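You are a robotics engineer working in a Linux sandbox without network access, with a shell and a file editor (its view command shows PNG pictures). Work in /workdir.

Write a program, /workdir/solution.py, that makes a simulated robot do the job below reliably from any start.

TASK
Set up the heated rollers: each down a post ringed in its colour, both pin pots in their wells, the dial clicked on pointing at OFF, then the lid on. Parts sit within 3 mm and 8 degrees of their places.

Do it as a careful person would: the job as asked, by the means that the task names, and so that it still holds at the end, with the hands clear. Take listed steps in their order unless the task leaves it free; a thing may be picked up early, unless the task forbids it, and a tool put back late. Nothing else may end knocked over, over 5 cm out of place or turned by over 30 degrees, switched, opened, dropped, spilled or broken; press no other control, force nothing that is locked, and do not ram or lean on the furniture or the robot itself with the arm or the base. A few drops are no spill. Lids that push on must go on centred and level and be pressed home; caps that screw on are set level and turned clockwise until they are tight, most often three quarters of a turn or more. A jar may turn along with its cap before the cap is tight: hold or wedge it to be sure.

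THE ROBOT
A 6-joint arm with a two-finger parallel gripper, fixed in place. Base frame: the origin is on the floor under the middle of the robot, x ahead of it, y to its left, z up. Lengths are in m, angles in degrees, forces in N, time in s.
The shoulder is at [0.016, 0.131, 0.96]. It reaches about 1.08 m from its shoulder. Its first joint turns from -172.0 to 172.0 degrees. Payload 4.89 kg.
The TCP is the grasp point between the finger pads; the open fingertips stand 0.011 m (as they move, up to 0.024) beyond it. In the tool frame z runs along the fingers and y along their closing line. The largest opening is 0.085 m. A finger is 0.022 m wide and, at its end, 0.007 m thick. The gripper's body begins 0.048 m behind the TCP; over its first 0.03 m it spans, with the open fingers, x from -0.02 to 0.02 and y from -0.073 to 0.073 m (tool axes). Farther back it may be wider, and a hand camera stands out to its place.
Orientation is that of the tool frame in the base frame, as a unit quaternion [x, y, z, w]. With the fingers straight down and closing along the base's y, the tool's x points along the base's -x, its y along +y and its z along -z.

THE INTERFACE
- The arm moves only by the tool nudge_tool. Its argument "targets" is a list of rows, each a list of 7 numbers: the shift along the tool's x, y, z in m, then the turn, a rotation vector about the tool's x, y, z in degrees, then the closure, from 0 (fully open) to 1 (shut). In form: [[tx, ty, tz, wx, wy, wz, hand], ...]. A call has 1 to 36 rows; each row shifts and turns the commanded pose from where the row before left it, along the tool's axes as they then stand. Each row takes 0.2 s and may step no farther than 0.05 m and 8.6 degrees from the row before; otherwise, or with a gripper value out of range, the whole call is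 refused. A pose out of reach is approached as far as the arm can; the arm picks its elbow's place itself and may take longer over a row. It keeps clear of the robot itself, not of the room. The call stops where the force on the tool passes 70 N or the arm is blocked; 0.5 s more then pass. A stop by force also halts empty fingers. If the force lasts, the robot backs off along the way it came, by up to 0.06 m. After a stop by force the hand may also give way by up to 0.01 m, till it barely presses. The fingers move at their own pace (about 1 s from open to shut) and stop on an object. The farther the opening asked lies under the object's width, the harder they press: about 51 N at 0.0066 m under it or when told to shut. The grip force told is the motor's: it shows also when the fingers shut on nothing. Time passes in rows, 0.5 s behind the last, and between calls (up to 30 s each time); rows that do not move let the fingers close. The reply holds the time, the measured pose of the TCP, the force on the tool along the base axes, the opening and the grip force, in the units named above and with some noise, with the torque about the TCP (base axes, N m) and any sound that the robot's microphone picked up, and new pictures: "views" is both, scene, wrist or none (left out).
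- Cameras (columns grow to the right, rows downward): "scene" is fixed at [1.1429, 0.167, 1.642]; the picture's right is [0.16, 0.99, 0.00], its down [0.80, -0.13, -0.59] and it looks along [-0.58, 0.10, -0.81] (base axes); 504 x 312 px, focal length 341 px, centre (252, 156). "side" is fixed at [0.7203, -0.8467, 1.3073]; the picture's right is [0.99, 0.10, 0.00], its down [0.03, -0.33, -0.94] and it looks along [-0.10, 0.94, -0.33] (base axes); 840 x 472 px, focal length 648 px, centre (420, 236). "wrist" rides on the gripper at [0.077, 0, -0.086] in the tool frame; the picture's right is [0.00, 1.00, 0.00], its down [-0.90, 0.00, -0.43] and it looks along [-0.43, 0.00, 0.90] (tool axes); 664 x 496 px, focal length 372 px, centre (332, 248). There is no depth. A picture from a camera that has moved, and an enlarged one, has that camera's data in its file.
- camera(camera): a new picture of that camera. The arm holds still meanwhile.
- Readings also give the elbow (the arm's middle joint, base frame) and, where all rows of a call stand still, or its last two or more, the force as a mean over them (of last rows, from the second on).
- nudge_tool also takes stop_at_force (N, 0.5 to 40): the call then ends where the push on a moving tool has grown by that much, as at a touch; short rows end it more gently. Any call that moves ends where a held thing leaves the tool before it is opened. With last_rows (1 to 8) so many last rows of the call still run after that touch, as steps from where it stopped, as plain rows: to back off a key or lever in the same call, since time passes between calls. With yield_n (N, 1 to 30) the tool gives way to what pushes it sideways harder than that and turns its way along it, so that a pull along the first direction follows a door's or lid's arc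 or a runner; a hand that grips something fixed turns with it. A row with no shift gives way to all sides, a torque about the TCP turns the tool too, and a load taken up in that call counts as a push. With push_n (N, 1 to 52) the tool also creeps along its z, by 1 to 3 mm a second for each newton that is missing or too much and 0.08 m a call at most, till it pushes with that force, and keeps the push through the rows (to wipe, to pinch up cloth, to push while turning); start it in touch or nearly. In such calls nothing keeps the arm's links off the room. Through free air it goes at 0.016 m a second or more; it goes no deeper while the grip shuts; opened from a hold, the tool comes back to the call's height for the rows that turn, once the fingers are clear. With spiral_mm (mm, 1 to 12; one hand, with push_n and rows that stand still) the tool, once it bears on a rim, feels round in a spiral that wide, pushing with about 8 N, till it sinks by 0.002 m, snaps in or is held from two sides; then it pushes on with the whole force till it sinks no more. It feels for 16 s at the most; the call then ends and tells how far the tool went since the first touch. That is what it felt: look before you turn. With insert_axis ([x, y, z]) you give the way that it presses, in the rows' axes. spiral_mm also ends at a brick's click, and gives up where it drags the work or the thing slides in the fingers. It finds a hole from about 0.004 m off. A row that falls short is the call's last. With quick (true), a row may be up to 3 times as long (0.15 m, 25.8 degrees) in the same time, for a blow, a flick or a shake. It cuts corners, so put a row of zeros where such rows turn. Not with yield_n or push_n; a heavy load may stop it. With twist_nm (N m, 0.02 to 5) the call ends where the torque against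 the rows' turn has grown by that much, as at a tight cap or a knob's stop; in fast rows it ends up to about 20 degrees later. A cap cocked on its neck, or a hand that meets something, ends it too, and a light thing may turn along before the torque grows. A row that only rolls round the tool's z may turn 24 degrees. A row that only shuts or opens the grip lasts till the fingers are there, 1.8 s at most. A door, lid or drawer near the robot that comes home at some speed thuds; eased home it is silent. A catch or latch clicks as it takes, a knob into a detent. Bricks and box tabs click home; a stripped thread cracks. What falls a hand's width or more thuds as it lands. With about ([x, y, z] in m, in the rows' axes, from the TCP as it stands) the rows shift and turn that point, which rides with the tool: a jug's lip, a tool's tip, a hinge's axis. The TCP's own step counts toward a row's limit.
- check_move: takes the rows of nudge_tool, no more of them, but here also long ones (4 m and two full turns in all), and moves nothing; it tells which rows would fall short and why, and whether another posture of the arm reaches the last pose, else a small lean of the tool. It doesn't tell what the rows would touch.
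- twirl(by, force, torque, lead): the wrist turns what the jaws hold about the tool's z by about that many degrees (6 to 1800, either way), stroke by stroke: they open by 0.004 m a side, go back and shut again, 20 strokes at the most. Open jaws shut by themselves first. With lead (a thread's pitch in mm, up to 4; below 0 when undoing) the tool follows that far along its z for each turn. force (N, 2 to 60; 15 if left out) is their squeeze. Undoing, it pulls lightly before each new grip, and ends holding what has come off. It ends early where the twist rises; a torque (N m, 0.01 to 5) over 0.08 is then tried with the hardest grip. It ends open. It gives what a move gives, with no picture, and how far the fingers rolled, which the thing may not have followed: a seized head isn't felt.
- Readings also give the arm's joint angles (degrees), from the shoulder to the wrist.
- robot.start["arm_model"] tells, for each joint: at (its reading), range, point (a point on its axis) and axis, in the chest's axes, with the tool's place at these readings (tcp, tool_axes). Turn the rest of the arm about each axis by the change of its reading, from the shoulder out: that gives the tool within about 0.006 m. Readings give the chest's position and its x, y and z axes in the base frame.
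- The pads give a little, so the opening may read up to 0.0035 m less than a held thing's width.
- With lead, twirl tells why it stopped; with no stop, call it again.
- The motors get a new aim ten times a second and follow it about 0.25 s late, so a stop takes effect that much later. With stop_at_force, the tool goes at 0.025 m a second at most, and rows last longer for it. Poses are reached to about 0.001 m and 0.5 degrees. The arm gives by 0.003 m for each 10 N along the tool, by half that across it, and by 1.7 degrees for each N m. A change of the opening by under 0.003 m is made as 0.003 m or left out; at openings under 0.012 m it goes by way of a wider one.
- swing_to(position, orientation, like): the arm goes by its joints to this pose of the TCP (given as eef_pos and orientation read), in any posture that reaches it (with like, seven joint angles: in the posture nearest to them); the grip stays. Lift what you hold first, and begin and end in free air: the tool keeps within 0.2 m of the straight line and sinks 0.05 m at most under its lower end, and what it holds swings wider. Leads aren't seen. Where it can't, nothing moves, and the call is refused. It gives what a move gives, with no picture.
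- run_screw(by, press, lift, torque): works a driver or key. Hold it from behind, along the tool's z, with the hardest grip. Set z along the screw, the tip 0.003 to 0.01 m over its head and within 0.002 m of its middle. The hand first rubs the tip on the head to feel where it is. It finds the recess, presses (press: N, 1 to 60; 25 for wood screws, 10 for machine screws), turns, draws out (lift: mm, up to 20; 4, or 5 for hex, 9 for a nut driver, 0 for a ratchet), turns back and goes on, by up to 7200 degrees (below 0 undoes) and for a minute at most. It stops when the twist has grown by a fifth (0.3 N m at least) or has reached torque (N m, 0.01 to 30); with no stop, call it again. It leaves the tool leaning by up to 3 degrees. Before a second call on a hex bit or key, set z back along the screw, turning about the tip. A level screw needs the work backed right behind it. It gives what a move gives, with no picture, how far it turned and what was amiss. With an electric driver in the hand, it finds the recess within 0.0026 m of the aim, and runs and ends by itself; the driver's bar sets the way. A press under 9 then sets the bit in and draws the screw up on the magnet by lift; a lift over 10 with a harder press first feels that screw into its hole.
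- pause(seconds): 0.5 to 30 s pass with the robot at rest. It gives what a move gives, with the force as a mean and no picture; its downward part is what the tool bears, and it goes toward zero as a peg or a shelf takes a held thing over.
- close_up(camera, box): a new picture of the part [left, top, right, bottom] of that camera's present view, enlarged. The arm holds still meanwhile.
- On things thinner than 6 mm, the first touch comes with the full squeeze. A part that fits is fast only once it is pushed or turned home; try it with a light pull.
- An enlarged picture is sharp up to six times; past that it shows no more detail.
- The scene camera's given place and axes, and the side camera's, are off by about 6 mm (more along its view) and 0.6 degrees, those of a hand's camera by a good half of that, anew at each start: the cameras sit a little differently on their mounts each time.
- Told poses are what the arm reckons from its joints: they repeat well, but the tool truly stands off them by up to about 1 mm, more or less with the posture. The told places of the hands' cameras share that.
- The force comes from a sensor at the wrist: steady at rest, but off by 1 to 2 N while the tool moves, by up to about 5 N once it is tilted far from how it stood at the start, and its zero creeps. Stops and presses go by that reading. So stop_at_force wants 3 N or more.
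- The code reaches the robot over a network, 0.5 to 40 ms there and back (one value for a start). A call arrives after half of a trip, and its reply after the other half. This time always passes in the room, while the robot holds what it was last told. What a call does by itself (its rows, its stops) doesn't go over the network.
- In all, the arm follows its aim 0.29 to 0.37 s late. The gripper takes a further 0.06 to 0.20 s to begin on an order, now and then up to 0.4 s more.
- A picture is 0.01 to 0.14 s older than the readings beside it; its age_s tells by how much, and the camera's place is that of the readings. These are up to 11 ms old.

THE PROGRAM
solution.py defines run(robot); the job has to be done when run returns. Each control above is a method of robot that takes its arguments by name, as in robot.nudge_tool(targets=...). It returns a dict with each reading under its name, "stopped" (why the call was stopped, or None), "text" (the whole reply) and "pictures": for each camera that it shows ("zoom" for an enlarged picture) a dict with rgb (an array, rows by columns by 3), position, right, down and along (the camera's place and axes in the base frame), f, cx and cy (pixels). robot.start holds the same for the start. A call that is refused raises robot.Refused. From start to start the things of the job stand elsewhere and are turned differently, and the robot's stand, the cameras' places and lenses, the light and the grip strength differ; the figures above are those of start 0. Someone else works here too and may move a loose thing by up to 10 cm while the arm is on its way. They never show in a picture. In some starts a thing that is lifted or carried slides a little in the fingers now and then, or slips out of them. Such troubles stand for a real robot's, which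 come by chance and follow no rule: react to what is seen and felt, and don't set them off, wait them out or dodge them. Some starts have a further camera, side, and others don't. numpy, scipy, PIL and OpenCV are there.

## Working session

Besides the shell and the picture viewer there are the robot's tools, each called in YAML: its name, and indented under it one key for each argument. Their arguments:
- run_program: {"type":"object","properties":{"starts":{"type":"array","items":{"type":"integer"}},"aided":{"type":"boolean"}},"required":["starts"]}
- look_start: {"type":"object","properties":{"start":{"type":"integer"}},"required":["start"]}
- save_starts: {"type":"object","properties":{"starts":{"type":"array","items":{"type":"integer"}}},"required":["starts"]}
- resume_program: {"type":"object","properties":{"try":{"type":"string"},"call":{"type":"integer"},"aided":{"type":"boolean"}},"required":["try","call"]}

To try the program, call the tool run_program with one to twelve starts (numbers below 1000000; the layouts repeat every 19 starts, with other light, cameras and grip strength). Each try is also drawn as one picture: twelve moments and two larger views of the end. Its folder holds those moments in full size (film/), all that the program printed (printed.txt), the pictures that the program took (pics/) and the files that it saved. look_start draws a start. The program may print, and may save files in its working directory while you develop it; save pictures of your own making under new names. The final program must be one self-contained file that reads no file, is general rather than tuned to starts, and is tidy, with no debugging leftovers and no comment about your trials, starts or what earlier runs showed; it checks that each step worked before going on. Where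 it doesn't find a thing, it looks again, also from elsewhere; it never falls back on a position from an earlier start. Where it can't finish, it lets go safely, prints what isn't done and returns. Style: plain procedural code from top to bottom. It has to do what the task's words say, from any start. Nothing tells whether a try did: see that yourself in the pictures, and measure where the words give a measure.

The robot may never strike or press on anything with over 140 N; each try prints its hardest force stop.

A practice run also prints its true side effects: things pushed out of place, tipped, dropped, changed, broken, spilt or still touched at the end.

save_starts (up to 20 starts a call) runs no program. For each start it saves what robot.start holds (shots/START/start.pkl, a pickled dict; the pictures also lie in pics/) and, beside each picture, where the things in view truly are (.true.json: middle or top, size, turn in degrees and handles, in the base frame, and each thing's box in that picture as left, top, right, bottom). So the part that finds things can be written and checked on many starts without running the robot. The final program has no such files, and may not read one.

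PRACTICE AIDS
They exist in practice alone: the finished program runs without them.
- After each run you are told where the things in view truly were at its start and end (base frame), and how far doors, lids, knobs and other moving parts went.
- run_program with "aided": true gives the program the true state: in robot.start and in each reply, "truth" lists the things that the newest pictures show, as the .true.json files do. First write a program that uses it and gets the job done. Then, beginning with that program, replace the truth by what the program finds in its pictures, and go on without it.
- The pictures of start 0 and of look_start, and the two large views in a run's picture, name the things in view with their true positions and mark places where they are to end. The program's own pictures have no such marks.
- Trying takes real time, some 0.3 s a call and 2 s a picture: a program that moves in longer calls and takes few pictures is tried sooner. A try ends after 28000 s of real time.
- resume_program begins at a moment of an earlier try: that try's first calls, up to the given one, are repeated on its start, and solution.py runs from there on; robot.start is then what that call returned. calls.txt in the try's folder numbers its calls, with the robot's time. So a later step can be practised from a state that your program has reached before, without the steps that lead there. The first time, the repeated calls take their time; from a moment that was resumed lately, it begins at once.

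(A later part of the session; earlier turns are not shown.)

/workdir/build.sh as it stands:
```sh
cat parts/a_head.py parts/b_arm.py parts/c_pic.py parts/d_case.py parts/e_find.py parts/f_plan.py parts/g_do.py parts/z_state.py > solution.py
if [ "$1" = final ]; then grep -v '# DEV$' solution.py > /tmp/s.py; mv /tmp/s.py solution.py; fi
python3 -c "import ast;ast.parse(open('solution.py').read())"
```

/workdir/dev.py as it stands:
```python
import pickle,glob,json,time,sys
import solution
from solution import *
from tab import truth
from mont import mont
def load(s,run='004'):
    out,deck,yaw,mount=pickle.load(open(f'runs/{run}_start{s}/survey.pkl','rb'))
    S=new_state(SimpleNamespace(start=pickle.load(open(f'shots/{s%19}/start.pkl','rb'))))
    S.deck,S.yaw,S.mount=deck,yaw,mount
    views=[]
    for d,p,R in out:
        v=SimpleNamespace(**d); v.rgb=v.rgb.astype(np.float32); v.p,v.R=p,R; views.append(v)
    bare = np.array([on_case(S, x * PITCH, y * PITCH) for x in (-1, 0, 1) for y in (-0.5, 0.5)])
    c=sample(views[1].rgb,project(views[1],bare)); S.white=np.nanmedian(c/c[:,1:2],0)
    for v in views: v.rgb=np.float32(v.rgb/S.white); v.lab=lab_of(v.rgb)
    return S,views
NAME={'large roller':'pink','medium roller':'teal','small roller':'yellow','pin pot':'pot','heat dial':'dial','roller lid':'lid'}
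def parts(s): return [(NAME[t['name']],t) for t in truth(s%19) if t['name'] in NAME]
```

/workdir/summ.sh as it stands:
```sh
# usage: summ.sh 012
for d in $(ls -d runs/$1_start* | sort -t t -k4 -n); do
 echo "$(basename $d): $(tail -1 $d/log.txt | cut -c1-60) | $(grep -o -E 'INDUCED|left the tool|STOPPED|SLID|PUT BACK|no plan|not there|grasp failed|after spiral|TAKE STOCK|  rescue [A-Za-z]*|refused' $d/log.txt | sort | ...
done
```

run_program:
  starts: [38,39,40,41,42,43,44,45,46,47,48,49]

```text
start 38: the program ran to its end; ended at 608 s after 395 calls; force stops 0; side effects: none; picture: runs/023_start38/film.png
truly, at the start (base frame, m): large roller middle [0.762, 0.228, 0.799], turned 72.0 degrees; large roller middle [0.802, 0.145, 0.799], turned -85.0 degrees; large roller middle [0.902, 0.165, 0.799], turned -168.0 degrees; large roller middle [0.477, 0.482, 0.799], turned -68.0 degrees; medium roller middle [0.523, 0.556, 0.799], turned 58.0 degrees; medium roller middle [0.432, 0.565, 0.799], turned -111.0 degrees; medium roller middle [0.849, 0.354, 0.776], turned 133.0 degrees; medium roller middle [0.852, 0.194, 0.799], turned 40.0 degrees; small roller middle [0.348, 0.46, 0.799], turned -90.0 degrees; small roller middle [0.874, 0.062, 0.799], turned 105.0 degrees; pin pot middle [0.415, 0.432, 0.79], turned -45.0 degrees; pin pot middle [0.805, 0.065, 0.79], turned -137.0 degrees; roller lid middle [0.314, 0.628, 0.817], turned 45.0 degrees; heat dial middle [0.72, 0.076, 0.776], turned 6.0 degrees; roller case middle [0.61, 0.341, 0.811], turned -45.0 degrees; craft board middle [0.576, 0.364, 0.764], turned -45.0 degrees
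truly, at the end (base frame, m): large roller middle [0.607, 0.417, 0.84], turned 135.0 degrees; large roller middle [0.643, 0.381, 0.84], turned -45.0 degrees; large roller middle [0.682, 0.344, 0.84], turned 135.0 degrees; large roller middle [0.571, 0.454, 0.84], turned -45.0 degrees; medium roller middle [0.57, 0.38, 0.84], turned 135.0 degrees; medium roller middle [0.533, 0.417, 0.84], turned -45.0 degrees; medium roller middle [0.644, 0.307, 0.84], turned 135.0 degrees; medium roller middle [0.607, 0.344, 0.84], turned 135.0 degrees; small roller middle [0.533, 0.344, 0.84], turned -46.0 degrees; small roller middle [0.57, 0.307, 0.84], turned 135.0 degrees; pin pot middle [0.607, 0.27, 0.831], turned -78.0 degrees; pin pot middle [0.497, 0.381, 0.831], turned -137.0 degrees; roller lid middle [0.588, 0.362, 0.851], turned -45.0 degrees; heat dial middle [0.664, 0.231, 0.811], turned -44.0 degrees; roller case middle [0.61, 0.341, 0.811], turned -45.0 degrees; craft board middle [0.576, 0.364, 0.764], turned -45.0 degrees
truly, parts that move: face brush head turns from 0 (shut) to 360 (open) degrees: 0 at the start, 0 to 0 on the way, 0 at the end; mask pump slides from 0 (shut) to 11 (open) mm: -0 at the start, -0 to -0 on the way, -0 at the end; palette lid turns from 0 (shut) to 115 (open) degrees: -0 at the start, -0 to -0 on the way, -0 at the end; right bench drawer slides from 0 (shut) to 280 (open) mm: 0 at the start, 0 to 0 on the way, 0 at the end; face brush button slides from 0 (shut) to 2 (open) mm: -0 at the start, -0 to -0 on the way, -0 at the end
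[] 608

start 39: the program ran to its end; ended at 986 s after 507 calls; force stops 0; side effects: none; picture: runs/023_start39/film.png
truly, at the start (base frame, m): large roller middle [0.693, 0.342, 0.799], turned 57.0 degrees; large roller middle [0.786, 0.349, 0.799], turned -80.0 degrees; large roller middle [0.896, 0.285, 0.799], turned 141.0 degrees; large roller middle [0.43, 0.659, 0.799], turned -35.0 degrees; medium roller middle [0.492, 0.748, 0.799], turned 171.0 degrees; medium roller middle [0.421, 0.783, 0.799], turned -78.0 degrees; medium roller middle [0.805, 0.427, 0.799], turned -60.0 degrees; medium roller middle [0.861, 0.38, 0.799], turned -12.0 degrees; small roller middle [0.305, 0.671, 0.799], turned -53.0 degrees; small roller middle [0.828, 0.298, 0.799], turned 46.0 degrees; pin pot middle [0.351, 0.598, 0.79], turned 53.0 degrees; pin pot middle [0.808, 0.204, 0.79], turned -89.0 degrees; roller lid middle [0.278, 0.804, 0.817], turned 45.0 degrees; heat dial middle [0.696, 0.24, 0.776], turned -118.0 degrees
truly, at the end (base frame, m): large roller middle [0.535, 0.631, 0.84], turned 135.0 degrees; large roller middle [0.609, 0.557, 0.84], turned -47.0 degrees; large roller middle [0.646, 0.52, 0.84], turned 135.0 degrees; large roller middle [0.572, 0.593, 0.84], turned -45.0 degrees; medium roller middle [0.572, 0.521, 0.84], turned 135.0 degrees; medium roller middle [0.536, 0.557, 0.84], turned -45.0 degrees; medium roller middle [0.5, 0.594, 0.84], turned -45.0 degrees; medium roller middle [0.61, 0.483, 0.84], turned -45.0 degrees; small roller middle [0.499, 0.52, 0.84], turned -45.0 degrees; small roller middle [0.536, 0.484, 0.84], turned 136.0 degrees; pin pot middle [0.462, 0.558, 0.831], turned 68.0 degrees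; pin pot middle [0.572, 0.447, 0.831], turned -90.0 degrees; roller lid middle [0.266, 0.805, 0.817], turned 48.0 degrees; heat dial middle [0.629, 0.407, 0.811], turned -45.0 degrees; roller case middle [0.575, 0.517, 0.811], turned -45.0 degrees; craft board middle [0.542, 0.54, 0.764], turned -45.0 degrees
truly, parts that move: face brush head turns from 0 (shut) to 360 (open) degrees: 0 at the start, 0 to 0 on the way, 0 at the end; left bench drawer slides from 0 (shut) to 280 (open) mm: 0 at the start, 0 to 0 on the way, 0 at the end; palette lid turns from 0 (shut) to 115 (open) degrees: -0 at the start, -0 to -0 on the way, -0 at the end; right bench drawer slides from 0 (shut) to 280 (open) mm: 0 at the start, 0 to 0 on the way, 0 at the end; face brush button slides from 0 (shut) to 2 (open) mm: -0 at the start, -0 to -0 on the way, -0 at the end; jewellery bath button slides from 0 (shut) to 2 (open) mm: -0 at the start, -0 to -0 on the way, -0 at the end; mask pump slides from 0 (shut) to 11 (open) mm: -0 at the start, -0 to -0 on the way, -0 at the end
['1 x lid'] 986

start 40: the program ran to its end; ended at 731 s after 471 calls; force stops 0; side effects: none; picture: runs/023_start40/film.png
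truly, at the start (base frame, m): large roller middle [0.565, 0.214, 0.799], turned -80.0 degrees; large roller middle [0.625, 0.18, 0.799], turned -85.0 degrees; large roller middle [0.801, 0.237, 0.778], turned 131.0 degrees; large roller middle [0.301, 0.554, 0.799], turned 106.0 degrees; medium roller middle [0.34, 0.592, 0.799], turned 135.0 degrees; medium roller middle [0.271, 0.609, 0.799], turned 137.0 degrees; medium roller middle [0.625, 0.279, 0.799], turned -60.0 degrees; medium roller middle [0.675, 0.229, 0.799], turned 40.0 degrees; small roller middle [0.181, 0.471, 0.799], turned -10.0 degrees; small roller middle [0.721, 0.147, 0.799], turned -27.0 degrees; pin pot middle [0.221, 0.439, 0.79], turned -117.0 degrees; pin pot middle [0.592, 0.063, 0.79], turned -62.0 degrees; roller lid middle [0.12, 0.681, 0.817], turned 130.0 degrees; heat dial middle [0.576, 0.13, 0.776], turned -95.0 degrees; roller case middle [0.433, 0.377, 0.811], turned -45.0 degrees; craft board middle [0.4, 0.4, 0.764], turned -45.0 degrees
truly, at the end (base frame, m): large roller middle [0.393, 0.49, 0.84], turned -45.0 degrees; large roller middle [0.43, 0.452, 0.84], turned -45.0 degrees; large roller middle [0.504, 0.38, 0.84], turned -45.0 degrees; large roller middle [0.467, 0.416, 0.84], turned 135.0 degrees; medium roller middle [0.431, 0.379, 0.84], turned 135.0 degrees; medium roller middle [0.394, 0.416, 0.84], turned 135.0 degrees; medium roller middle [0.357, 0.453, 0.84], turned -45.0 degrees; medium roller middle [0.467, 0.343, 0.84], turned 135.0 degrees; small roller middle [0.357, 0.379, 0.84], turned -45.0 degrees; small roller middle [0.394, 0.342, 0.84], turned -45.0 degrees; pin pot middle [0.32, 0.415, 0.831], turned -101.0 degrees; pin pot middle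 [0.43, 0.306, 0.831], turned -62.0 degrees; roller lid middle [0.413, 0.398, 0.851], turned 135.0 degrees; heat dial middle [0.487, 0.266, 0.811], turned -45.0 degrees; roller case middle [0.433, 0.377, 0.811], turned -45.0 degrees; craft board middle [0.4, 0.4, 0.764], turned -45.0 degrees
truly, parts that move: face brush head turns from 0 (shut) to 360 (open) degrees: 0 at the start, 0 to 0 on the way, 0 at the end; palette lid turns from 0 (shut) to 115 (open) degrees: -0 at the start, -0 to -0 on the way, -0 at the end; right bench drawer slides from 0 (shut) to 280 (open) mm: 0 at the start, 0 to 0 on the way, 0 at the end; mask pump slides from 0 (shut) to 11 (open) mm: -0 at the start, -0 to -0 on the way, -0 at the end
[] 731

start 41: the program ran to its end; ended at 576 s after 382 calls; force stops 0; side effects: none; picture: runs/023_start41/film.png
truly, at the start (base frame, m): large roller middle [0.699, 0.275, 0.799], turned 151.0 degrees; large roller middle [0.767, 0.251, 0.799], turned -85.0 degrees; large roller middle [0.907, 0.232, 0.799], turned -91.0 degrees; large roller middle [0.43, 0.588, 0.799], turned -35.0 degrees; medium roller middle [0.492, 0.673, 0.799], turned -53.0 degrees; medium roller middle [0.354, 0.603, 0.799], turned -42.0 degrees; medium roller middle [0.841, 0.38, 0.778], turned 155.0 degrees; medium roller middle [0.824, 0.282, 0.799], turned -127.0 degrees; small roller middle [0.298, 0.595, 0.799], turned 28.0 degrees; small roller middle [0.827, 0.17, 0.799], turned -18.0 degrees; pin pot middle [0.346, 0.528, 0.79], turned -39.0 degrees; pin pot middle [0.771, 0.091, 0.79], turned 161.0 degrees; roller lid middle [0.243, 0.78, 0.817], turned 136.0 degrees; heat dial middle [0.719, 0.182, 0.776], turned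 179.0 degrees
truly, at the end (base frame, m): large roller middle [0.572, 0.524, 0.84], turned 135.0 degrees; large roller middle [0.608, 0.487, 0.84], turned -45.0 degrees; large roller middle [0.645, 0.45, 0.84], turned -45.0 degrees; large roller middle [0.534, 0.561, 0.84], turned -45.0 degrees; medium roller middle [0.535, 0.488, 0.84], turned -44.0 degrees; medium roller middle [0.498, 0.524, 0.84], turned -45.0 degrees; medium roller middle [0.609, 0.414, 0.84], turned -45.0 degrees; medium roller middle [0.571, 0.45, 0.84], turned -45.0 degrees; small roller middle [0.498, 0.45, 0.84], turned -45.0 degrees; small roller middle [0.536, 0.413, 0.84], turned -45.0 degrees; pin pot middle [0.461, 0.486, 0.831], turned -84.0 degrees; pin pot middle [0.571, 0.377, 0.831], turned 161.0 degrees; roller lid middle [0.553, 0.47, 0.851], turned 135.0 degrees; heat dial middle [0.628, 0.337, 0.811], turned -49.0 degrees; roller case middle [0.575, 0.447, 0.811], turned -45.0 degrees; craft board middle [0.541, 0.47, 0.764], turned -45.0 degrees
truly, parts that move: face brush head turns from 0 (shut) to 360 (open) degrees: 0 at the start, 0 to 0 on the way, 0 at the end; left bench drawer slides from 0 (shut) to 280 (open) mm: 0 at the start, 0 to 0 on the way, 0 at the end; palette lid turns from 0 (shut) to 115 (open) degrees: -0 at the start, -0 to -0 on the way, -0 at the end; right bench drawer slides from 0 (shut) to 280 (open) mm: 0 at the start, 0 to 0 on the way, 0 at the end
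[] 576

start 42: the program ran to its end; ended at 580 s after 389 calls; force stops 0; side effects: none; picture: runs/023_start42/film.png
truly, at the start (base frame, m): large roller middle [0.647, 0.229, 0.799], turned -20.0 degrees; large roller middle [0.677, 0.167, 0.799], turned 143.0 degrees; large roller middle [0.795, 0.18, 0.799], turned 25.0 degrees; large roller middle [0.359, 0.491, 0.799], turned -45.0 degrees; medium roller middle [0.401, 0.613, 0.799], turned 68.0 degrees; medium roller middle [0.309, 0.567, 0.799], turned 0.0 degrees; medium roller middle [0.696, 0.279, 0.799], turned -60.0 degrees; medium roller middle [0.793, 0.304, 0.779], turned -62.0 degrees; small roller middle [0.235, 0.497, 0.799], turned -50.0 degrees; small roller middle [0.746, 0.13, 0.799], turned -75.0 degrees; pin pot middle [0.309, 0.468, 0.79], turned -45.0 degrees; pin pot middle [0.718, 0.055, 0.79], turned -127.0 degrees; roller lid middle [0.208, 0.663, 0.817], turned 45.0 degrees; heat dial middle [0.616, 0.138, 0.776], turned 0.0 degrees; roller case middle [0.504, 0.377, 0.811], turned -45.0 degrees; craft board middle [0.47, 0.4, 0.764], turned -45.0 degrees
truly, at the end (base frame, m): large roller middle [0.501, 0.453, 0.84], turned -45.0 degrees; large roller middle [0.538, 0.417, 0.84], turned 135.0 degrees; large roller middle [0.575, 0.38, 0.84], turned 135.0 degrees; large roller middle [0.465, 0.49, 0.84], turned -45.0 degrees; medium roller middle [0.502, 0.38, 0.84], turned 135.0 degrees; medium roller middle [0.428, 0.453, 0.84], turned -45.0 degrees; medium roller middle [0.465, 0.416, 0.84], turned -46.0 degrees; medium roller middle [0.538, 0.343, 0.84], turned 135.0 degrees; small roller middle [0.428, 0.38, 0.84], turned -45.0 degrees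; small roller middle [0.464, 0.342, 0.84], turned -45.0 degrees; pin pot middle [0.391, 0.416, 0.831], turned -90.0 degrees; pin pot middle [0.502, 0.306, 0.831], turned -126.0 degrees; roller lid middle [0.483, 0.399, 0.851], turned -45.0 degrees; heat dial middle [0.558, 0.267, 0.811], turned -44.0 degrees; roller case middle [0.504, 0.377, 0.811], turned -45.0 degrees; craft board middle [0.47, 0.4, 0.764], turned -45.0 degrees
truly, parts that move: face brush head turns from 0 (shut) to 360 (open) degrees: 0 at the start, 0 to 0 on the way, 0 at the end; palette lid turns from 0 (shut) to 115 (open) degrees: -0 at the start, -0 to -0 on the way, -0 at the end; left bench drawer slides from 0 (shut) to 280 (open) mm: 0 at the start, 0 to 0 on the way, 0 at the end; right bench drawer slides from 0 (shut) to 280 (open) mm: 0 at the start, 0 to 0 on the way, 0 at the end; face brush button slides from 0 (shut) to 2 (open) mm: -0 at the start, -0 to -0 on the way, -0 at the end
[] 580

start 43: the program ran to its end; ended at 566 s after 381 calls; force stops 0; side effects: none; picture: runs/023_start43/film.png
truly, at the start (base frame, m): large roller middle [0.611, 0.194, 0.799], turned -20.0 degrees; large roller middle [0.683, 0.163, 0.799], turned -109.0 degrees; large roller middle [0.761, 0.185, 0.799], turned -3.0 degrees; large roller middle [0.324, 0.482, 0.799], turned -35.0 degrees; medium roller middle [0.386, 0.549, 0.799], turned 36.0 degrees; medium roller middle [0.289, 0.583, 0.799], turned 124.0 degrees; medium roller middle [0.726, 0.321, 0.776], turned 134.0 degrees; medium roller middle [0.709, 0.216, 0.799], turned 155.0 degrees; small roller middle [0.206, 0.456, 0.799], turned 174.0 degrees; small roller middle [0.689, 0.076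, 0.799], turned 139.0 degrees; pin pot middle [0.274, 0.432, 0.79], turned -45.0 degrees; pin pot middle [0.661, 0.046, 0.79], turned -45.0 degrees; roller lid middle [0.172, 0.628, 0.817], turned 45.0 degrees; heat dial middle [0.566, 0.092, 0.776], turned 174.0 degrees; roller case middle [0.468, 0.341, 0.811], turned -45.0 degrees; craft board middle [0.435, 0.364, 0.764], turned -45.0 degrees
truly, at the end (base frame, m): large roller middle [0.466, 0.418, 0.84], turned -45.0 degrees; large roller middle [0.503, 0.381, 0.84], turned -45.0 degrees; large roller middle [0.539, 0.344, 0.84], turned -45.0 degrees; large roller middle [0.43, 0.454, 0.84], turned -45.0 degrees; medium roller middle [0.429, 0.382, 0.84], turned -45.0 degrees; medium roller middle [0.393, 0.418, 0.84], turned 134.0 degrees; medium roller middle [0.502, 0.308, 0.84], turned -46.0 degrees; medium roller middle [0.466, 0.343, 0.84], turned 135.0 degrees; small roller middle [0.392, 0.344, 0.84], turned 135.0 degrees; small roller middle [0.429, 0.308, 0.84], turned 136.0 degrees; pin pot middle [0.355, 0.381, 0.831], turned -90.0 degrees; pin pot middle [0.466, 0.27, 0.831], turned -45.0 degrees; roller lid middle [0.447, 0.364, 0.851], turned -45.0 degrees; heat dial middle [0.522, 0.231, 0.811], turned -45.0 degrees; roller case middle [0.469, 0.341, 0.811], turned -45.0 degrees; craft board middle [0.435, 0.364, 0.764], turned -45.0 degrees
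truly, parts that move: face brush head turns from 0 (shut) to 360 (open) degrees: 0 at the start, 0 to 0 on the way, 0 at the end; palette lid turns from 0 (shut) to 115 (open) degrees: -0 at the start, -0 to -0 on the way, -0 at the end; right bench drawer slides from 0 (shut) to 280 (open) mm: 0 at the start, 0 to 0 on the way, 0 at the end; face brush button slides from 0 (shut) to 2 (open) mm: -0 at the start, -0 to -0 on the way, -0 at the end
[] 566

start 44: the program ran to its end; ended at 664 s after 433 calls; force stops 0; side effects: none; picture: runs/023_start44/film.png
truly, at the start (base frame, m): large roller middle [0.674, 0.204, 0.799], turned 34.0 degrees; large roller middle [0.743, 0.149, 0.799], turned -52.0 degrees; large roller middle [0.899, 0.223, 0.783], turned -43.0 degrees; large roller middle [0.394, 0.482, 0.799], turned -35.0 degrees; medium roller middle [0.406, 0.561, 0.799], turned 59.0 degrees; medium roller middle [0.345, 0.531, 0.799], turned 0.0 degrees; medium roller middle [0.747, 0.258, 0.799], turned -22.0 degrees; medium roller middle [0.781, 0.194, 0.799], turned 40.0 degrees; small roller middle [0.295, 0.482, 0.799], turned 10.0 degrees; small roller middle [0.82, 0.081, 0.799], turned 43.0 degrees; pin pot middle [0.301, 0.415, 0.79], turned -144.0 degrees; pin pot middle [0.771, 0.035, 0.79], turned -38.0 degrees; roller lid middle [0.243, 0.628, 0.817], turned 45.0 degrees; heat dial middle [0.645, 0.13, 0.776], turned -140.0 degrees; roller case middle [0.539, 0.341, 0.811], turned -45.0 degrees; craft board middle [0.506, 0.364, 0.764], turned -45.0 degrees
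truly, at the end (base frame, m): large roller middle [0.537, 0.417, 0.84], turned 135.0 degrees; large roller middle [0.574, 0.381, 0.84], turned -45.0 degrees; large roller middle [0.61, 0.344, 0.84], turned 135.0 degrees; large roller middle [0.5, 0.454, 0.84], turned -45.0 degrees; medium roller middle [0.5, 0.381, 0.84], turned 135.0 degrees; medium roller middle [0.463, 0.417, 0.84], turned -45.0 degrees; medium roller middle [0.537, 0.344, 0.84], turned -45.0 degrees; medium roller middle [0.574, 0.307, 0.84], turned 135.0 degrees; small roller middle [0.463, 0.345, 0.84], turned -45.0 degrees; small roller middle [0.5, 0.307, 0.84], turned 135.0 degrees; pin pot middle [0.426, 0.381, 0.831], turned -160.0 degrees; pin pot middle [0.537, 0.271, 0.831], turned -38.0 degrees; roller lid middle [0.518, 0.363, 0.851], turned -45.0 degrees; heat dial middle [0.593, 0.231, 0.811], turned -46.0 degrees; roller case middle [0.539, 0.341, 0.811], turned -45.0 degrees; craft board middle [0.506, 0.364, 0.764], turned -45.0 degrees
truly, parts that move: face brush head turns from 0 (shut) to 360 (open) degrees: 0 at the start, 0 to 0 on the way, 0 at the end; palette lid turns from 0 (shut) to 115 (open) degrees: -0 at the start, -0 to -0 on the way, -0 at the end; right bench drawer slides from 0 (shut) to 280 (open) mm: 0 at the start, 0 to 0 on the way, 0 at the end; mask pump slides from 0 (shut) to 11 (open) mm: -0 at the start, -0 to -0 on the way, -0 at the end
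[] 664

start 45: the program ran to its end; ended at 625 s after 420 calls; force stops 0; side effects: none; picture: runs/023_start45/film.png
truly, at the start (base frame, m): large roller middle [0.689, 0.218, 0.799], turned 116.0 degrees; large roller middle [0.794, 0.192, 0.799], turned -155.0 degrees; large roller middle [0.941, 0.273, 0.782], turned -48.0 degrees; large roller middle [0.43, 0.517, 0.799], turned -35.0 degrees; medium roller middle [0.45, 0.61, 0.799], turned -131.0 degrees; medium roller middle [0.38, 0.567, 0.799], turned 0.0 degrees; medium roller middle [0.784, 0.312, 0.799], turned -50.0 degrees; medium roller middle [0.84, 0.264, 0.799], turned 61.0 degrees; small roller middle [0.331, 0.517, 0.799], turned 10.0 degrees; small roller middle [0.857, 0.156, 0.799], turned -4.0 degrees; pin pot middle [0.372, 0.437, 0.79], turned 155.0 degrees; pin pot middle [0.76, 0.046, 0.79], turned -162.0 degrees; roller lid middle [0.278, 0.663, 0.817], turned 45.0 degrees; heat dial middle [0.717, 0.13, 0.776], turned -95.0 degrees
truly, at the end (base frame, m): large roller middle [0.572, 0.453, 0.84], turned 134.0 degrees; large roller middle [0.608, 0.416, 0.84], turned 135.0 degrees; large roller middle [0.646, 0.38, 0.84], turned 135.0 degrees; large roller middle [0.536, 0.49, 0.84], turned -45.0 degrees; medium roller middle [0.534, 0.416, 0.84], turned 135.0 degrees; medium roller middle [0.499, 0.453, 0.84], turned -45.0 degrees; medium roller middle [0.572, 0.38, 0.84], turned -46.0 degrees; medium roller middle [0.609, 0.342, 0.84], turned 135.0 degrees; small roller middle [0.498, 0.38, 0.84], turned -45.0 degrees; small roller middle [0.535, 0.343, 0.84], turned -45.0 degrees; pin pot middle [0.461, 0.416, 0.831], turned 125.0 degrees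; pin pot middle [0.573, 0.306, 0.831], turned -162.0 degrees; roller lid middle [0.554, 0.398, 0.851], turned -45.0 degrees; heat dial middle [0.629, 0.266, 0.811], turned -45.0 degrees; roller case middle [0.575, 0.377, 0.811], turned -45.0 degrees; craft board middle [0.541, 0.4, 0.764], turned -45.0 degrees
truly, parts that move: face brush head turns from 0 (shut) to 360 (open) degrees: 0 at the start, 0 to 0 on the way, 0 at the end; mask pump slides from 0 (shut) to 11 (open) mm: -0 at the start, -0 to -0 on the way, -0 at the end; palette lid turns from 0 (shut) to 115 (open) degrees: -0 at the start, -0 to -0 on the way, -0 at the end; right bench drawer slides from 0 (shut) to 280 (open) mm: 0 at the start, 0 to 0 on the way, 0 at the end
[] 625

start 46: the program ran to its end; ended at 581 s after 389 calls; force stops 0; side effects: none; picture: runs/023_start46/film.png
truly, at the start (base frame, m): large roller middle [0.647, 0.229, 0.799], turned -20.0 degrees; large roller middle [0.694, 0.163, 0.799], turned 139.0 degrees; large roller middle [0.784, 0.192, 0.799], turned -78.0 degrees; large roller middle [0.359, 0.517, 0.799], turned -35.0 degrees; medium roller middle [0.408, 0.567, 0.799], turned -110.0 degrees; medium roller middle [0.34, 0.583, 0.799], turned 175.0 degrees; medium roller middle [0.696, 0.279, 0.799], turned -60.0 degrees; medium roller middle [0.792, 0.307, 0.78], turned 83.0 degrees; small roller middle [0.264, 0.561, 0.799], turned 170.0 degrees; small roller middle [0.763, 0.103, 0.799], turned 80.0 degrees; pin pot middle [0.276, 0.459, 0.79], turned -92.0 degrees; pin pot middle [0.702, 0.025, 0.79], turned -20.0 degrees; roller lid middle [0.204, 0.67, 0.817], turned -139.0 degrees; heat dial middle [0.617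, 0.15, 0.776], turned -121.0 degrees; roller case middle [0.504, 0.377, 0.811], turned -45.0 degrees; craft board middle [0.47, 0.4, 0.764], turned -45.0 degrees
truly, at the end (base frame, m): large roller middle [0.538, 0.417, 0.84], turned -45.0 degrees; large roller middle [0.501, 0.452, 0.84], turned 135.0 degrees; large roller middle [0.575, 0.379, 0.84], turned -45.0 degrees; large roller middle [0.465, 0.49, 0.84], turned -45.0 degrees; medium roller middle [0.465, 0.416, 0.84], turned -45.0 degrees; medium roller middle [0.427, 0.453, 0.84], turned 135.0 degrees; medium roller middle [0.502, 0.379, 0.84], turned -45.0 degrees; medium roller middle [0.539, 0.343, 0.84], turned 134.0 degrees; small roller middle [0.427, 0.38, 0.84], turned 135.0 degrees; small roller middle [0.465, 0.343, 0.84], turned 135.0 degrees; pin pot middle [0.391, 0.417, 0.831], turned -137.0 degrees; pin pot middle [0.502, 0.306, 0.831], turned -19.0 degrees; roller lid middle [0.483, 0.399, 0.851], turned 135.0 degrees; heat dial middle [0.558, 0.266, 0.811], turned -45.0 degrees; roller case middle [0.504, 0.377, 0.811], turned -45.0 degrees; craft board middle [0.47, 0.4, 0.764], turned -45.0 degrees
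truly, parts that move: face brush head turns from 0 (shut) to 360 (open) degrees: 0 at the start, 0 to 0 on the way, 0 at the end; palette lid turns from 0 (shut) to 115 (open) degrees: -0 at the start, -0 to -0 on the way, -0 at the end; right bench drawer slides from 0 (shut) to 280 (open) mm: 0 at the start, 0 to 0 on the way, 0 at the end; face brush button slides from 0 (shut) to 2 (open) mm: -0 at the start, -0 to -0 on the way, -0 at the end
[] 581

start 47: the program ran to its end; ended at 528 s after 357 calls; force stops 0; side effects: none; picture: runs/023_start47/film.png
truly, at the start (base frame, m): large roller middle [0.593, 0.199, 0.799], turned 126.0 degrees; large roller middle [0.661, 0.145, 0.799], turned -85.0 degrees; large roller middle [0.805, 0.144, 0.799], turned -87.0 degrees; large roller middle [0.343, 0.486, 0.799], turned 19.0 degrees; medium roller middle [0.397, 0.564, 0.799], turned 51.0 degrees; medium roller middle [0.3, 0.559, 0.799], turned 155.0 degrees; medium roller middle [0.682, 0.281, 0.799], turned 67.0 degrees; medium roller middle [0.697, 0.211, 0.799], turned 130.0 degrees; small roller middle [0.225, 0.506, 0.799], turned 105.0 degrees; small roller middle [0.692, 0.086, 0.799], turned 20.0 degrees; pin pot middle [0.279, 0.467, 0.79], turned -67.0 degrees; pin pot middle [0.643, 0.035, 0.79], turned -109.0 degrees; roller lid middle [0.172, 0.628, 0.817], turned 45.0 degrees; heat dial middle [0.552, 0.094, 0.776], turned -78.0 degrees; roller case middle [0.468, 0.341, 0.811], turned -45.0 degrees; mask spatula middle [0.791, 0.255, 0.763], turned -45.0 degrees
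truly, at the end (base frame, m): large roller middle [0.466, 0.418, 0.84], turned 135.0 degrees; large roller middle [0.503, 0.381, 0.84], turned -45.0 degrees; large roller middle [0.54, 0.344, 0.84], turned -45.0 degrees; large roller middle [0.429, 0.455, 0.84], turned -45.0 degrees; medium roller middle [0.429, 0.382, 0.84], turned -45.0 degrees; medium roller middle [0.392, 0.418, 0.84], turned 135.0 degrees; medium roller middle [0.503, 0.307, 0.84], turned 135.0 degrees; medium roller middle [0.466, 0.344, 0.84], turned 134.0 degrees; small roller middle [0.393, 0.344, 0.84], turned 134.0 degrees; small roller middle [0.429, 0.308, 0.84], turned -45.0 degrees; pin pot middle [0.355, 0.382, 0.831], turned -97.0 degrees; pin pot middle [0.466, 0.271, 0.831], turned -109.0 degrees; roller lid middle [0.447, 0.364, 0.851], turned -45.0 degrees; heat dial middle [0.522, 0.231, 0.811], turned -44.0 degrees; roller case middle [0.469, 0.341, 0.811], turned -45.0 degrees; craft board middle [0.435, 0.364, 0.764], turned -45.0 degrees
truly, parts that move: face brush head turns from 0 (shut) to 360 (open) degrees: 0 at the start, 0 to 0 on the way, 0 at the end; mask pump slides from 0 (shut) to 11 (open) mm: -0 at the start, -0 to -0 on the way, -0 at the end; palette lid turns from 0 (shut) to 115 (open) degrees: -0 at the start, -0 to -0 on the way, -0 at the end; face brush button slides from 0 (shut) to 2 (open) mm: -0 at the start, -0 to -0 on the way, -0 at the end; right bench drawer slides from 0 (shut) to 280 (open) mm: 0 at the start, 0 to 0 on the way, 0 at the end
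[] 528

start 48: the program ran to its end; ended at 646 s after 443 calls; force stops 0; side effects: none; picture: runs/023_start48/film.png
truly, at the start (base frame, m): large roller middle [0.611, 0.194, 0.799], turned -20.0 degrees; large roller middle [0.661, 0.145, 0.799], turned -85.0 degrees; large roller middle [0.751, 0.126, 0.799], turned 132.0 degrees; large roller middle [0.322, 0.465, 0.799], turned -52.0 degrees; medium roller middle [0.346, 0.542, 0.799], turned 7.0 degrees; medium roller middle [0.274, 0.531, 0.799], turned 0.0 degrees; medium roller middle [0.684, 0.25, 0.799], turned 21.0 degrees; medium roller middle [0.791, 0.244, 0.779], turned 155.0 degrees; small roller middle [0.237, 0.466, 0.799], turned 22.0 degrees; small roller middle [0.69, 0.099, 0.799], turned 135.0 degrees; pin pot middle [0.274, 0.432, 0.79], turned -45.0 degrees; pin pot middle [0.695, 0.022, 0.79], turned -116.0 degrees; roller lid middle [0.172, 0.628, 0.817], turned 45.0 degrees; heat dial middle [0.578, 0.122, 0.776], turned 179.0 degrees; nail polish cap middle [0.247, 0.757, 0.799], turned -43.0 degrees; tool pot middle [0.308, 0.746, 0.81], turned -45.0 degrees
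truly, at the end (base frame, m): large roller middle [0.465, 0.418, 0.84], turned -48.0 degrees; large roller middle [0.503, 0.381, 0.84], turned -46.0 degrees; large roller middle [0.539, 0.344, 0.84], turned 134.0 degrees; large roller middle [0.429, 0.454, 0.84], turned -45.0 degrees; medium roller middle [0.429, 0.381, 0.84], turned -45.0 degrees; medium roller middle [0.392, 0.418, 0.84], turned -45.0 degrees; medium roller middle [0.466, 0.345, 0.84], turned -45.0 degrees; medium roller middle [0.502, 0.307, 0.84], turned -45.0 degrees; small roller middle [0.391, 0.344, 0.84], turned -45.0 degrees; small roller middle [0.428, 0.307, 0.84], turned 135.0 degrees; pin pot middle [0.355, 0.381, 0.831], turned -90.0 degrees; pin pot middle [0.466, 0.271, 0.831], turned -117.0 degrees; roller lid middle [0.447, 0.363, 0.851], turned -45.0 degrees; heat dial middle [0.522, 0.231, 0.811], turned -45.0 degrees; roller case middle [0.468, 0.341, 0.811], turned -45.0 degrees; craft board middle [0.435, 0.364, 0.764], turned -45.0 degrees
truly, parts that move: face brush head turns from 0 (shut) to 360 (open) degrees: 0 at the start, 0 to 0 on the way, 0 at the end; palette lid turns from 0 (shut) to 115 (open) degrees: -0 at the start, -0 to -0 on the way, -0 at the end; right bench drawer slides from 0 (shut) to 280 (open) mm: 0 at the start, 0 to 0 on the way, 0 at the end
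[] 646

start 49: the program ran to its end; ended at 618 s after 415 calls; force stops 0; side effects: none; picture: runs/023_start49/film.png
truly, at the start (base frame, m): large roller middle [0.788, 0.229, 0.799], turned -20.0 degrees; large roller middle [0.838, 0.18, 0.799], turned -85.0 degrees; large roller middle [0.939, 0.134, 0.799], turned -119.0 degrees; large roller middle [0.5, 0.517, 0.799], turned -35.0 degrees; medium roller middle [0.55, 0.567, 0.799], turned -110.0 degrees; medium roller middle [0.47, 0.593, 0.799], turned 68.0 degrees; medium roller middle [0.857, 0.274, 0.799], turned -10.0 degrees; medium roller middle [0.887, 0.229, 0.799], turned 40.0 degrees; small roller middle [0.375, 0.512, 0.799], turned 58.0 degrees; small roller middle [0.885, 0.11, 0.799], turned 164.0 degrees; pin pot middle [0.443, 0.481, 0.79], turned -151.0 degrees; pin pot middle [0.846, 0.064, 0.79], turned -135.0 degrees; roller lid middle [0.316, 0.68, 0.817], turned -52.0 degrees; heat dial middle [0.782, 0.156, 0.776], turned 34.0 degrees; roller case middle [0.645, 0.377, 0.811], turned -45.0 degrees; craft board middle [0.612, 0.4, 0.764], turned -45.0 degrees
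truly, at the end (base frame, m): large roller middle [0.679, 0.417, 0.84], turned -45.0 degrees; large roller middle [0.642, 0.453, 0.84], turned -46.0 degrees; large roller middle [0.716, 0.379, 0.84], turned -45.0 degrees; large roller middle [0.606, 0.49, 0.84], turned -45.0 degrees; medium roller middle [0.606, 0.416, 0.84], turned -45.0 degrees; medium roller middle [0.57, 0.453, 0.84], turned 135.0 degrees; medium roller middle [0.643, 0.379, 0.84], turned -45.0 degrees; medium roller middle [0.679, 0.343, 0.84], turned 135.0 degrees; small roller middle [0.57, 0.379, 0.84], turned 135.0 degrees; small roller middle [0.606, 0.343, 0.84], turned 135.0 degrees; pin pot middle [0.533, 0.417, 0.831], turned 179.0 degrees; pin pot middle [0.642, 0.306, 0.831], turned -135.0 degrees; roller lid middle [0.624, 0.398, 0.851], turned -45.0 degrees; heat dial middle [0.699, 0.266, 0.811], turned -45.0 degrees; roller case middle [0.645, 0.377, 0.811], turned -45.0 degrees; craft board middle [0.612, 0.4, 0.764], turned -45.0 degrees
truly, parts that move: face brush head turns from 0 (shut) to 360 (open) degrees: 0 at the start, 0 to 0 on the way, 0 at the end; left bench drawer slides from 0 (shut) to 280 (open) mm: 0 at the start, 0 to 0 on the way, 0 at the end; palette lid turns from 0 (shut) to 115 (open) degrees: -0 at the start, -0 to -0 on the way, -0 at the end; right bench drawer slides from 0 (shut) to 280 (open) mm: 0 at the start, 0 to 0 on the way, 0 at the end
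[] 618
```

```bash
cd /workdir && bash summ.sh 023; grep -n -m1 '^lid' runs/023_start39/log.txt; awk '/^lid/{f=1} f' runs/023_start39/log.txt | cut -c1-150 | head -70
```

```text
023_start38: The heated rollers are set up. |  1 rescue True, 1 not there,
023_start39: Not in place: 1 x lid |  2 STOPPED, 2 TAKE STOCK, 1 after spiral, 2 left the tool,
023_start40: The heated rollers are set up. |  1 rescue False, 2 rescue True, 1 SLID, 1 STOPPED, 1 TAKE STOCK, 1 left the tool,
023_start41: The heated rollers are set up. |  1 rescue True,
023_start42: The heated rollers are set up. |  1 rescue True, 1 after spiral,
023_start43: The heated rollers are set up. |  1 rescue True, 1 SLID,
023_start44: The heated rollers are set up. |  2 rescue True, 1 STOPPED, 1 TAKE STOCK, 1 after spiral, 1 left the tool,
023_start45: The heated rollers are set up. |  2 rescue True, 2 SLID, 1 TAKE STOCK,
023_start46: The heated rollers are set up. |  1 rescue True, 1 after spiral,
023_start47: The heated rollers are set up. |  1 after spiral,
023_start48: The heated rollers are set up. |  1 rescue True, 1 PUT BACK, 1 SLID, 1 TAKE STOCK,
023_start49: The heated rollers are set up. |  1 rescue True, 1 SLID, 1 STOPPED, 1 TAKE STOCK, 1 left the tool,
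155:lid [0.276 0.808 0.813] 538
lid [0.276 0.808 0.813] 538
  inspect lid [0.95 0.95] [0.2773 0.8036 0.8156] 0.0 44.9
  above [0.91 0.83] [0.94 0.7 ] [0.2774 0.8035 0.8158] 44.9
  grip 0.014 33.4 [-0.2, -0.4, 0.4]
  hand [0.81 0.78] [-1.4  0.2  7.2] [-0.   0.1  0.1] 0.014
  STOPPED stopped in row 7: the held thing left the tool; the commanded pose is now the measured one [0.34  0.745 0.998] thud
  TAKE STOCK
  case [0.4 0.7 0.6 0.7 1.  1.  0.7 0.5 1.  0.9 0.7] [-0.2  0.1  0. ] 0.01
  review 13 []
  review 13 []
  search 0.33 -0.03 []
  search -0.28 -0.03 ['lid']
lid [0.442 0.624 0.812] 583
  inspect lid [0.26 0.09] [0.4396 0.6275 0.8318] 14.9 45.6
  search 0.33 -0.03 []
  search -0.28 -0.03 ['lid']
lid [0.454 0.637 0.815] 605
  inspect lid [0.19 0.1 ] [0.4527 0.6429 0.8354] 15.3 47.8
  case [0.4 0.7 0.6 0.7 1.  0.9 0.7 0.4 1.  0.8 0.6] [-0.  -0.1  0. ] 0.01
  review 13 []
  review 13 []
  search 0.33 -0.03 []
  search -0.28 -0.03 ['lid']
  search 0.36 0.13 ['lid']
  search -0.25 0.14 ['lid']
  search 0.42 -0.09 ['lid']
  search -0.42 0.04 ['lid']
  search -0.2 0.0 ['lid']
  search 0.5 0.0 ['lid']
  search 0.0 0.16 ['lid']
  search 0.2 0.0 ['lid']
  search -0.3 -0.08 ['lid']
  search 0.2 0.25 ['lid']
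  search -0.55 0.0 ['lid']
  search 0.0 -0.1 ['lid']
  search 0.0 0.15 ['lid']
  search -0.3 0.35 ['lid']
  search 0.05 0.38 ['lid']
  search 0.45 0.35 ['lid']
lid [0.408 0.597 0.816] 779
  inspect lid [0.28 0.1 ] [0.4119 0.5952 0.8198] 13.1 47.2
  case [0.4 0.7 0.5 0.5 1.  0.9 1.  0.7 1.  0.7 0.7] [ 0.1 -0.2  0. ] 0.05
  review 13 []
  review 13 []
  search 0.33 -0.03 []
  search -0.28 -0.03 ['lid']
  search 0.36 0.13 ['lid']
  search -0.25 0.14 ['lid']
  search 0.42 -0.09 ['lid']
  search -0.42 0.04 ['lid']
  search -0.2 0.0 ['lid']
  search 0.5 0.0 ['lid']
  search 0.0 0.16 ['lid']
  search 0.2 0.0 ['lid']
  search -0.3 -0.08 ['lid']
  search 0.2 0.25 ['lid']
  search -0.55 0.0 ['lid']
  search 0.0 -0.1 ['lid']
  search 0.0 0.15 ['lid']
  search -0.3 0.35 ['lid']
  search 0.05 0.38 ['lid']
  search 0.45 0.35 ['lid']
lid [0.41  0.598 0.812] 966
  inspect lid [0.28 0.1 ] [0.4078 0.5953 0.8293] 14.3 45.5
Not in place: 1 x lid
```

View /workdir/runs/023_start39/film.png

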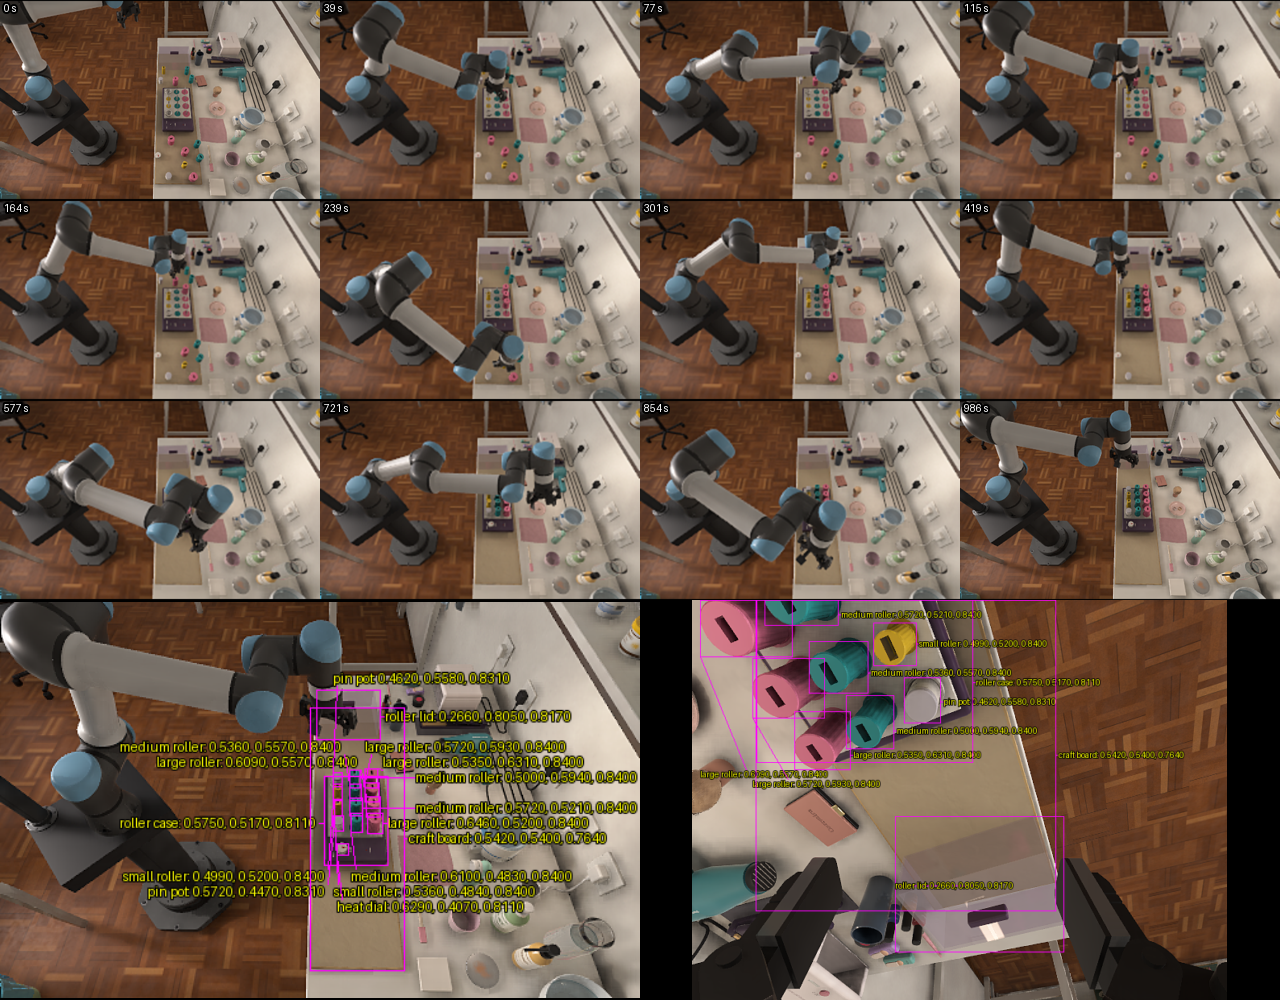

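```bash
cd /workdir && cat t21.py; cat mkresume.py; ls runs/023_start39/pics | grep wrist.png | tail -62 | tr '\n' ' '; grep -n -E 'left the tool|thud' runs/023_start39/calls.txt | head; sed -n 365,385p runs/023_start39/calls.txt | cut -c1-120
```

```text
import builtins,os,re
from dev import *
import old_sol
from PIL import Image
from multiprocessing import Pool
print=builtins.print
def state(s):
    S=new_state(SimpleNamespace(start=pickle.load(open(f'shots/{s%19}/start.pkl','rb'))))
    c=json.load(open('cases.json'))[str(s%19)]
    S.yaw=-45; S.deck=np.r_[c[:2],.809]-spin(-45)@[.03,0,0]
    return S
def view_of(S,f):
    d=json.load(open(f[:-4]+'.json')); d['rgb']=np.array(Image.open(f).convert('RGB')); return as_view(S,d)
def pics(d):
    s=int(d.split('start')[1]); S=state(s)
    F=sorted(glob.glob(d+'/pics/*_wrist.png'),key=lambda f:int(os.path.basename(f).split('_')[0]))
    bare=np.array([on_case(S,x*PITCH,y*PITCH) for x in (-1,0,1) for y in (-.5,.5)])
    c=np.vstack([sample(v.rgb,project(v,bare)) for v in [view_of(S,f) for f in F[2:8]]]); S.white=np.nanmedian(c/c[:,1:2],0)
    F=[f for f in F[9:] if json.load(open(f[:-4]+'.json'))['position'][2]>1.0 and json.load(open(f[:-4]+'.json'))['along'][2]<-.9]
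    return S,F
def job(d):
    S,F=pics(d); out=[]
    for f in F[::max(1,len(F)//N)]:
        v=view_of(S,f); floor=v.at+v.axes[:,2]*(.7675-v.at[2])/v.axes[2,2]
        for name,mod in MODS:
            S.things=[]; t0=time.time()
            remember(S,mod.spot(S,v,floor,.28))
            out+=[(name,t.kind,middle(t),slant(t.R),t.match[0],os.path.basename(f),getattr(t,'cap',0)) for t in S.things if t.kind=='lid' or slant(t.R)>25]
    return d,out
MODS=(('old',old_sol),('new',solution)); N=22
if __name__=='__main__':
    D=sorted(glob.glob('runs/011*'))+[f'runs/008_start{s}' for s in (7,8,10,12,14,15,17,18)]
    with Pool(2) as p: R=p.map(job,D,1)
    pickle.dump(R,open('/tmp/det.pkl','wb'))
# usage: mkresume.py 015_start35 "kinds not filled" "extra python"   -> solution.py that goes on from a resumed moment
import subprocess; subprocess.run(["bash","build.sh"])
from t21 import *
import base64,sys,subprocess
d='runs/'+sys.argv[1]; S,F=pics(d); s=int(d.split('start')[1])
line=[l for l in open(d+'/log.txt') if l.startswith('calib')]
nums=lambda l:[np.array([float(v) for v in g.split()]) for g in re.findall(r'\[(.*?)\]',l)]
_,m0,m1,_=nums(line[0]); deck=nums(line[-1])[3]; yaw=float(line[-1].split()[-1])
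w=json.load(open(d+'/pics/000_wrist.json'))
if not os.path.exists(f'shots/{s}/start.pkl'): sys.exit(f'save_starts {s} first')
st=pickle.load(open(f'shots/{s}/start.pkl','rb')); st['pictures']={'wrist':st['pictures']['wrist']}; st['pictures']['wrist']['rgb']=np.zeros((496,664,3),np.uint8)
open_kinds=sys.argv[2].split()
T=state(s); T.deck,T.yaw=deck,yaw
spots=[np.r_[t['centre'][:2],deck[2]+BOARD_Z] for k,t in parts(s) if k not in open_kinds+['lid'] and t['tilt']<5]
attrs=dict(deck=deck,yaw=yaw,mount=np.r_[m0/1000,np.radians(m1)],white=S.white,safe_z=deck[2]+.16,spots=spots,carried=set(PLACES)-{'lid'},
  filled=[(k,p) for k in PLACES for p in PLACES[k] if k not in open_kinds])
import zlib
if os.environ.get('LIDOUT'): attrs.update(carried=set(PLACES),safe_z=deck[2]+.22)
blob=base64.b64encode(zlib.compress(pickle.dumps((st,attrs)))).decode()
subprocess.run(['bash','build.sh'])
open('solution.py','a').write(f'''
{sys.argv[3] if len(sys.argv)>3 else ''}
_new_state, _find_case = new_state, find_case
def new_state(robot):
    import pickle, zlib, base64
    global find_case
    st, attrs = pickle.loads(zlib.decompress(base64.b64decode("{blob}")))
    class Proxy:
        start = st
        def __getattr__(self, name): return getattr(robot, name)
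    S = _new_state(Proxy()); vars(S).update(attrs); S.closure = 0.0; note(S, robot.pause(seconds=0.5))
    def once(S):
        global find_case
        find_case = _find_case
        clear_hand(S); review(S)
        return True
    find_case = once
    return S
''')
344_wrist.png 355_wrist.png 367_wrist.png 393_wrist.png 395_wrist.png 398_wrist.png 406_wrist.png 411_wrist.png 416_wrist.png 422_wrist.png 424_wrist.png 426_wrist.png 429_wrist.png 431_wrist.png 433_wrist.png 440_wrist.png 442_wrist.png 445_wrist.png 454_wrist.png 456_wrist.png 458_wrist.png 460_wrist.png 463_wrist.png 465_wrist.png 467_wrist.png 469_wrist.png 471_wrist.png 474_wrist.png 476_wrist.png 478_wrist.png 480_wrist.png 482_wrist.png 485_wrist.png 487_wrist.png 489_wrist.png 491_wrist.png 493_wrist.png 496_wrist.png 498_wrist.png 500_wrist.png 509_wrist.png 511_wrist.png 514_wrist.png 516_wrist.png 518_wrist.png 520_wrist.png 522_wrist.png 525_wrist.png 527_wrist.png 529_wrist.png 531_wrist.png 533_wrist.png 535_wrist.png 538_wrist.png 540_wrist.png 542_wrist.png 544_wrist.png 546_wrist.png 548_wrist.png 551_wrist.png 553_wrist.png 555_wrist.png 365 547.0 s nudge_tool
366 547.0 s camera
367 548.0 s nudge_tool
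368 550.0 s nudge_tool
369 552.1 s nudge_tool
370 553.1 s nudge_tool
371 553.1 s camera
372 555.2 s nudge_tool
373 557.2 s nudge_tool
374 558.3 s nudge_tool
375 560.1 s nudge_tool
376 562.7 s nudge_tool
377 562.7 s camera
378 564.0 s nudge_tool
379 564.0 s camera
380 570.2 s nudge_tool
381 570.2 s camera
382 577.1 s nudge_tool
383 577.1 s camera
384 583.2 s nudge_tool
385 583.2 s camera
```

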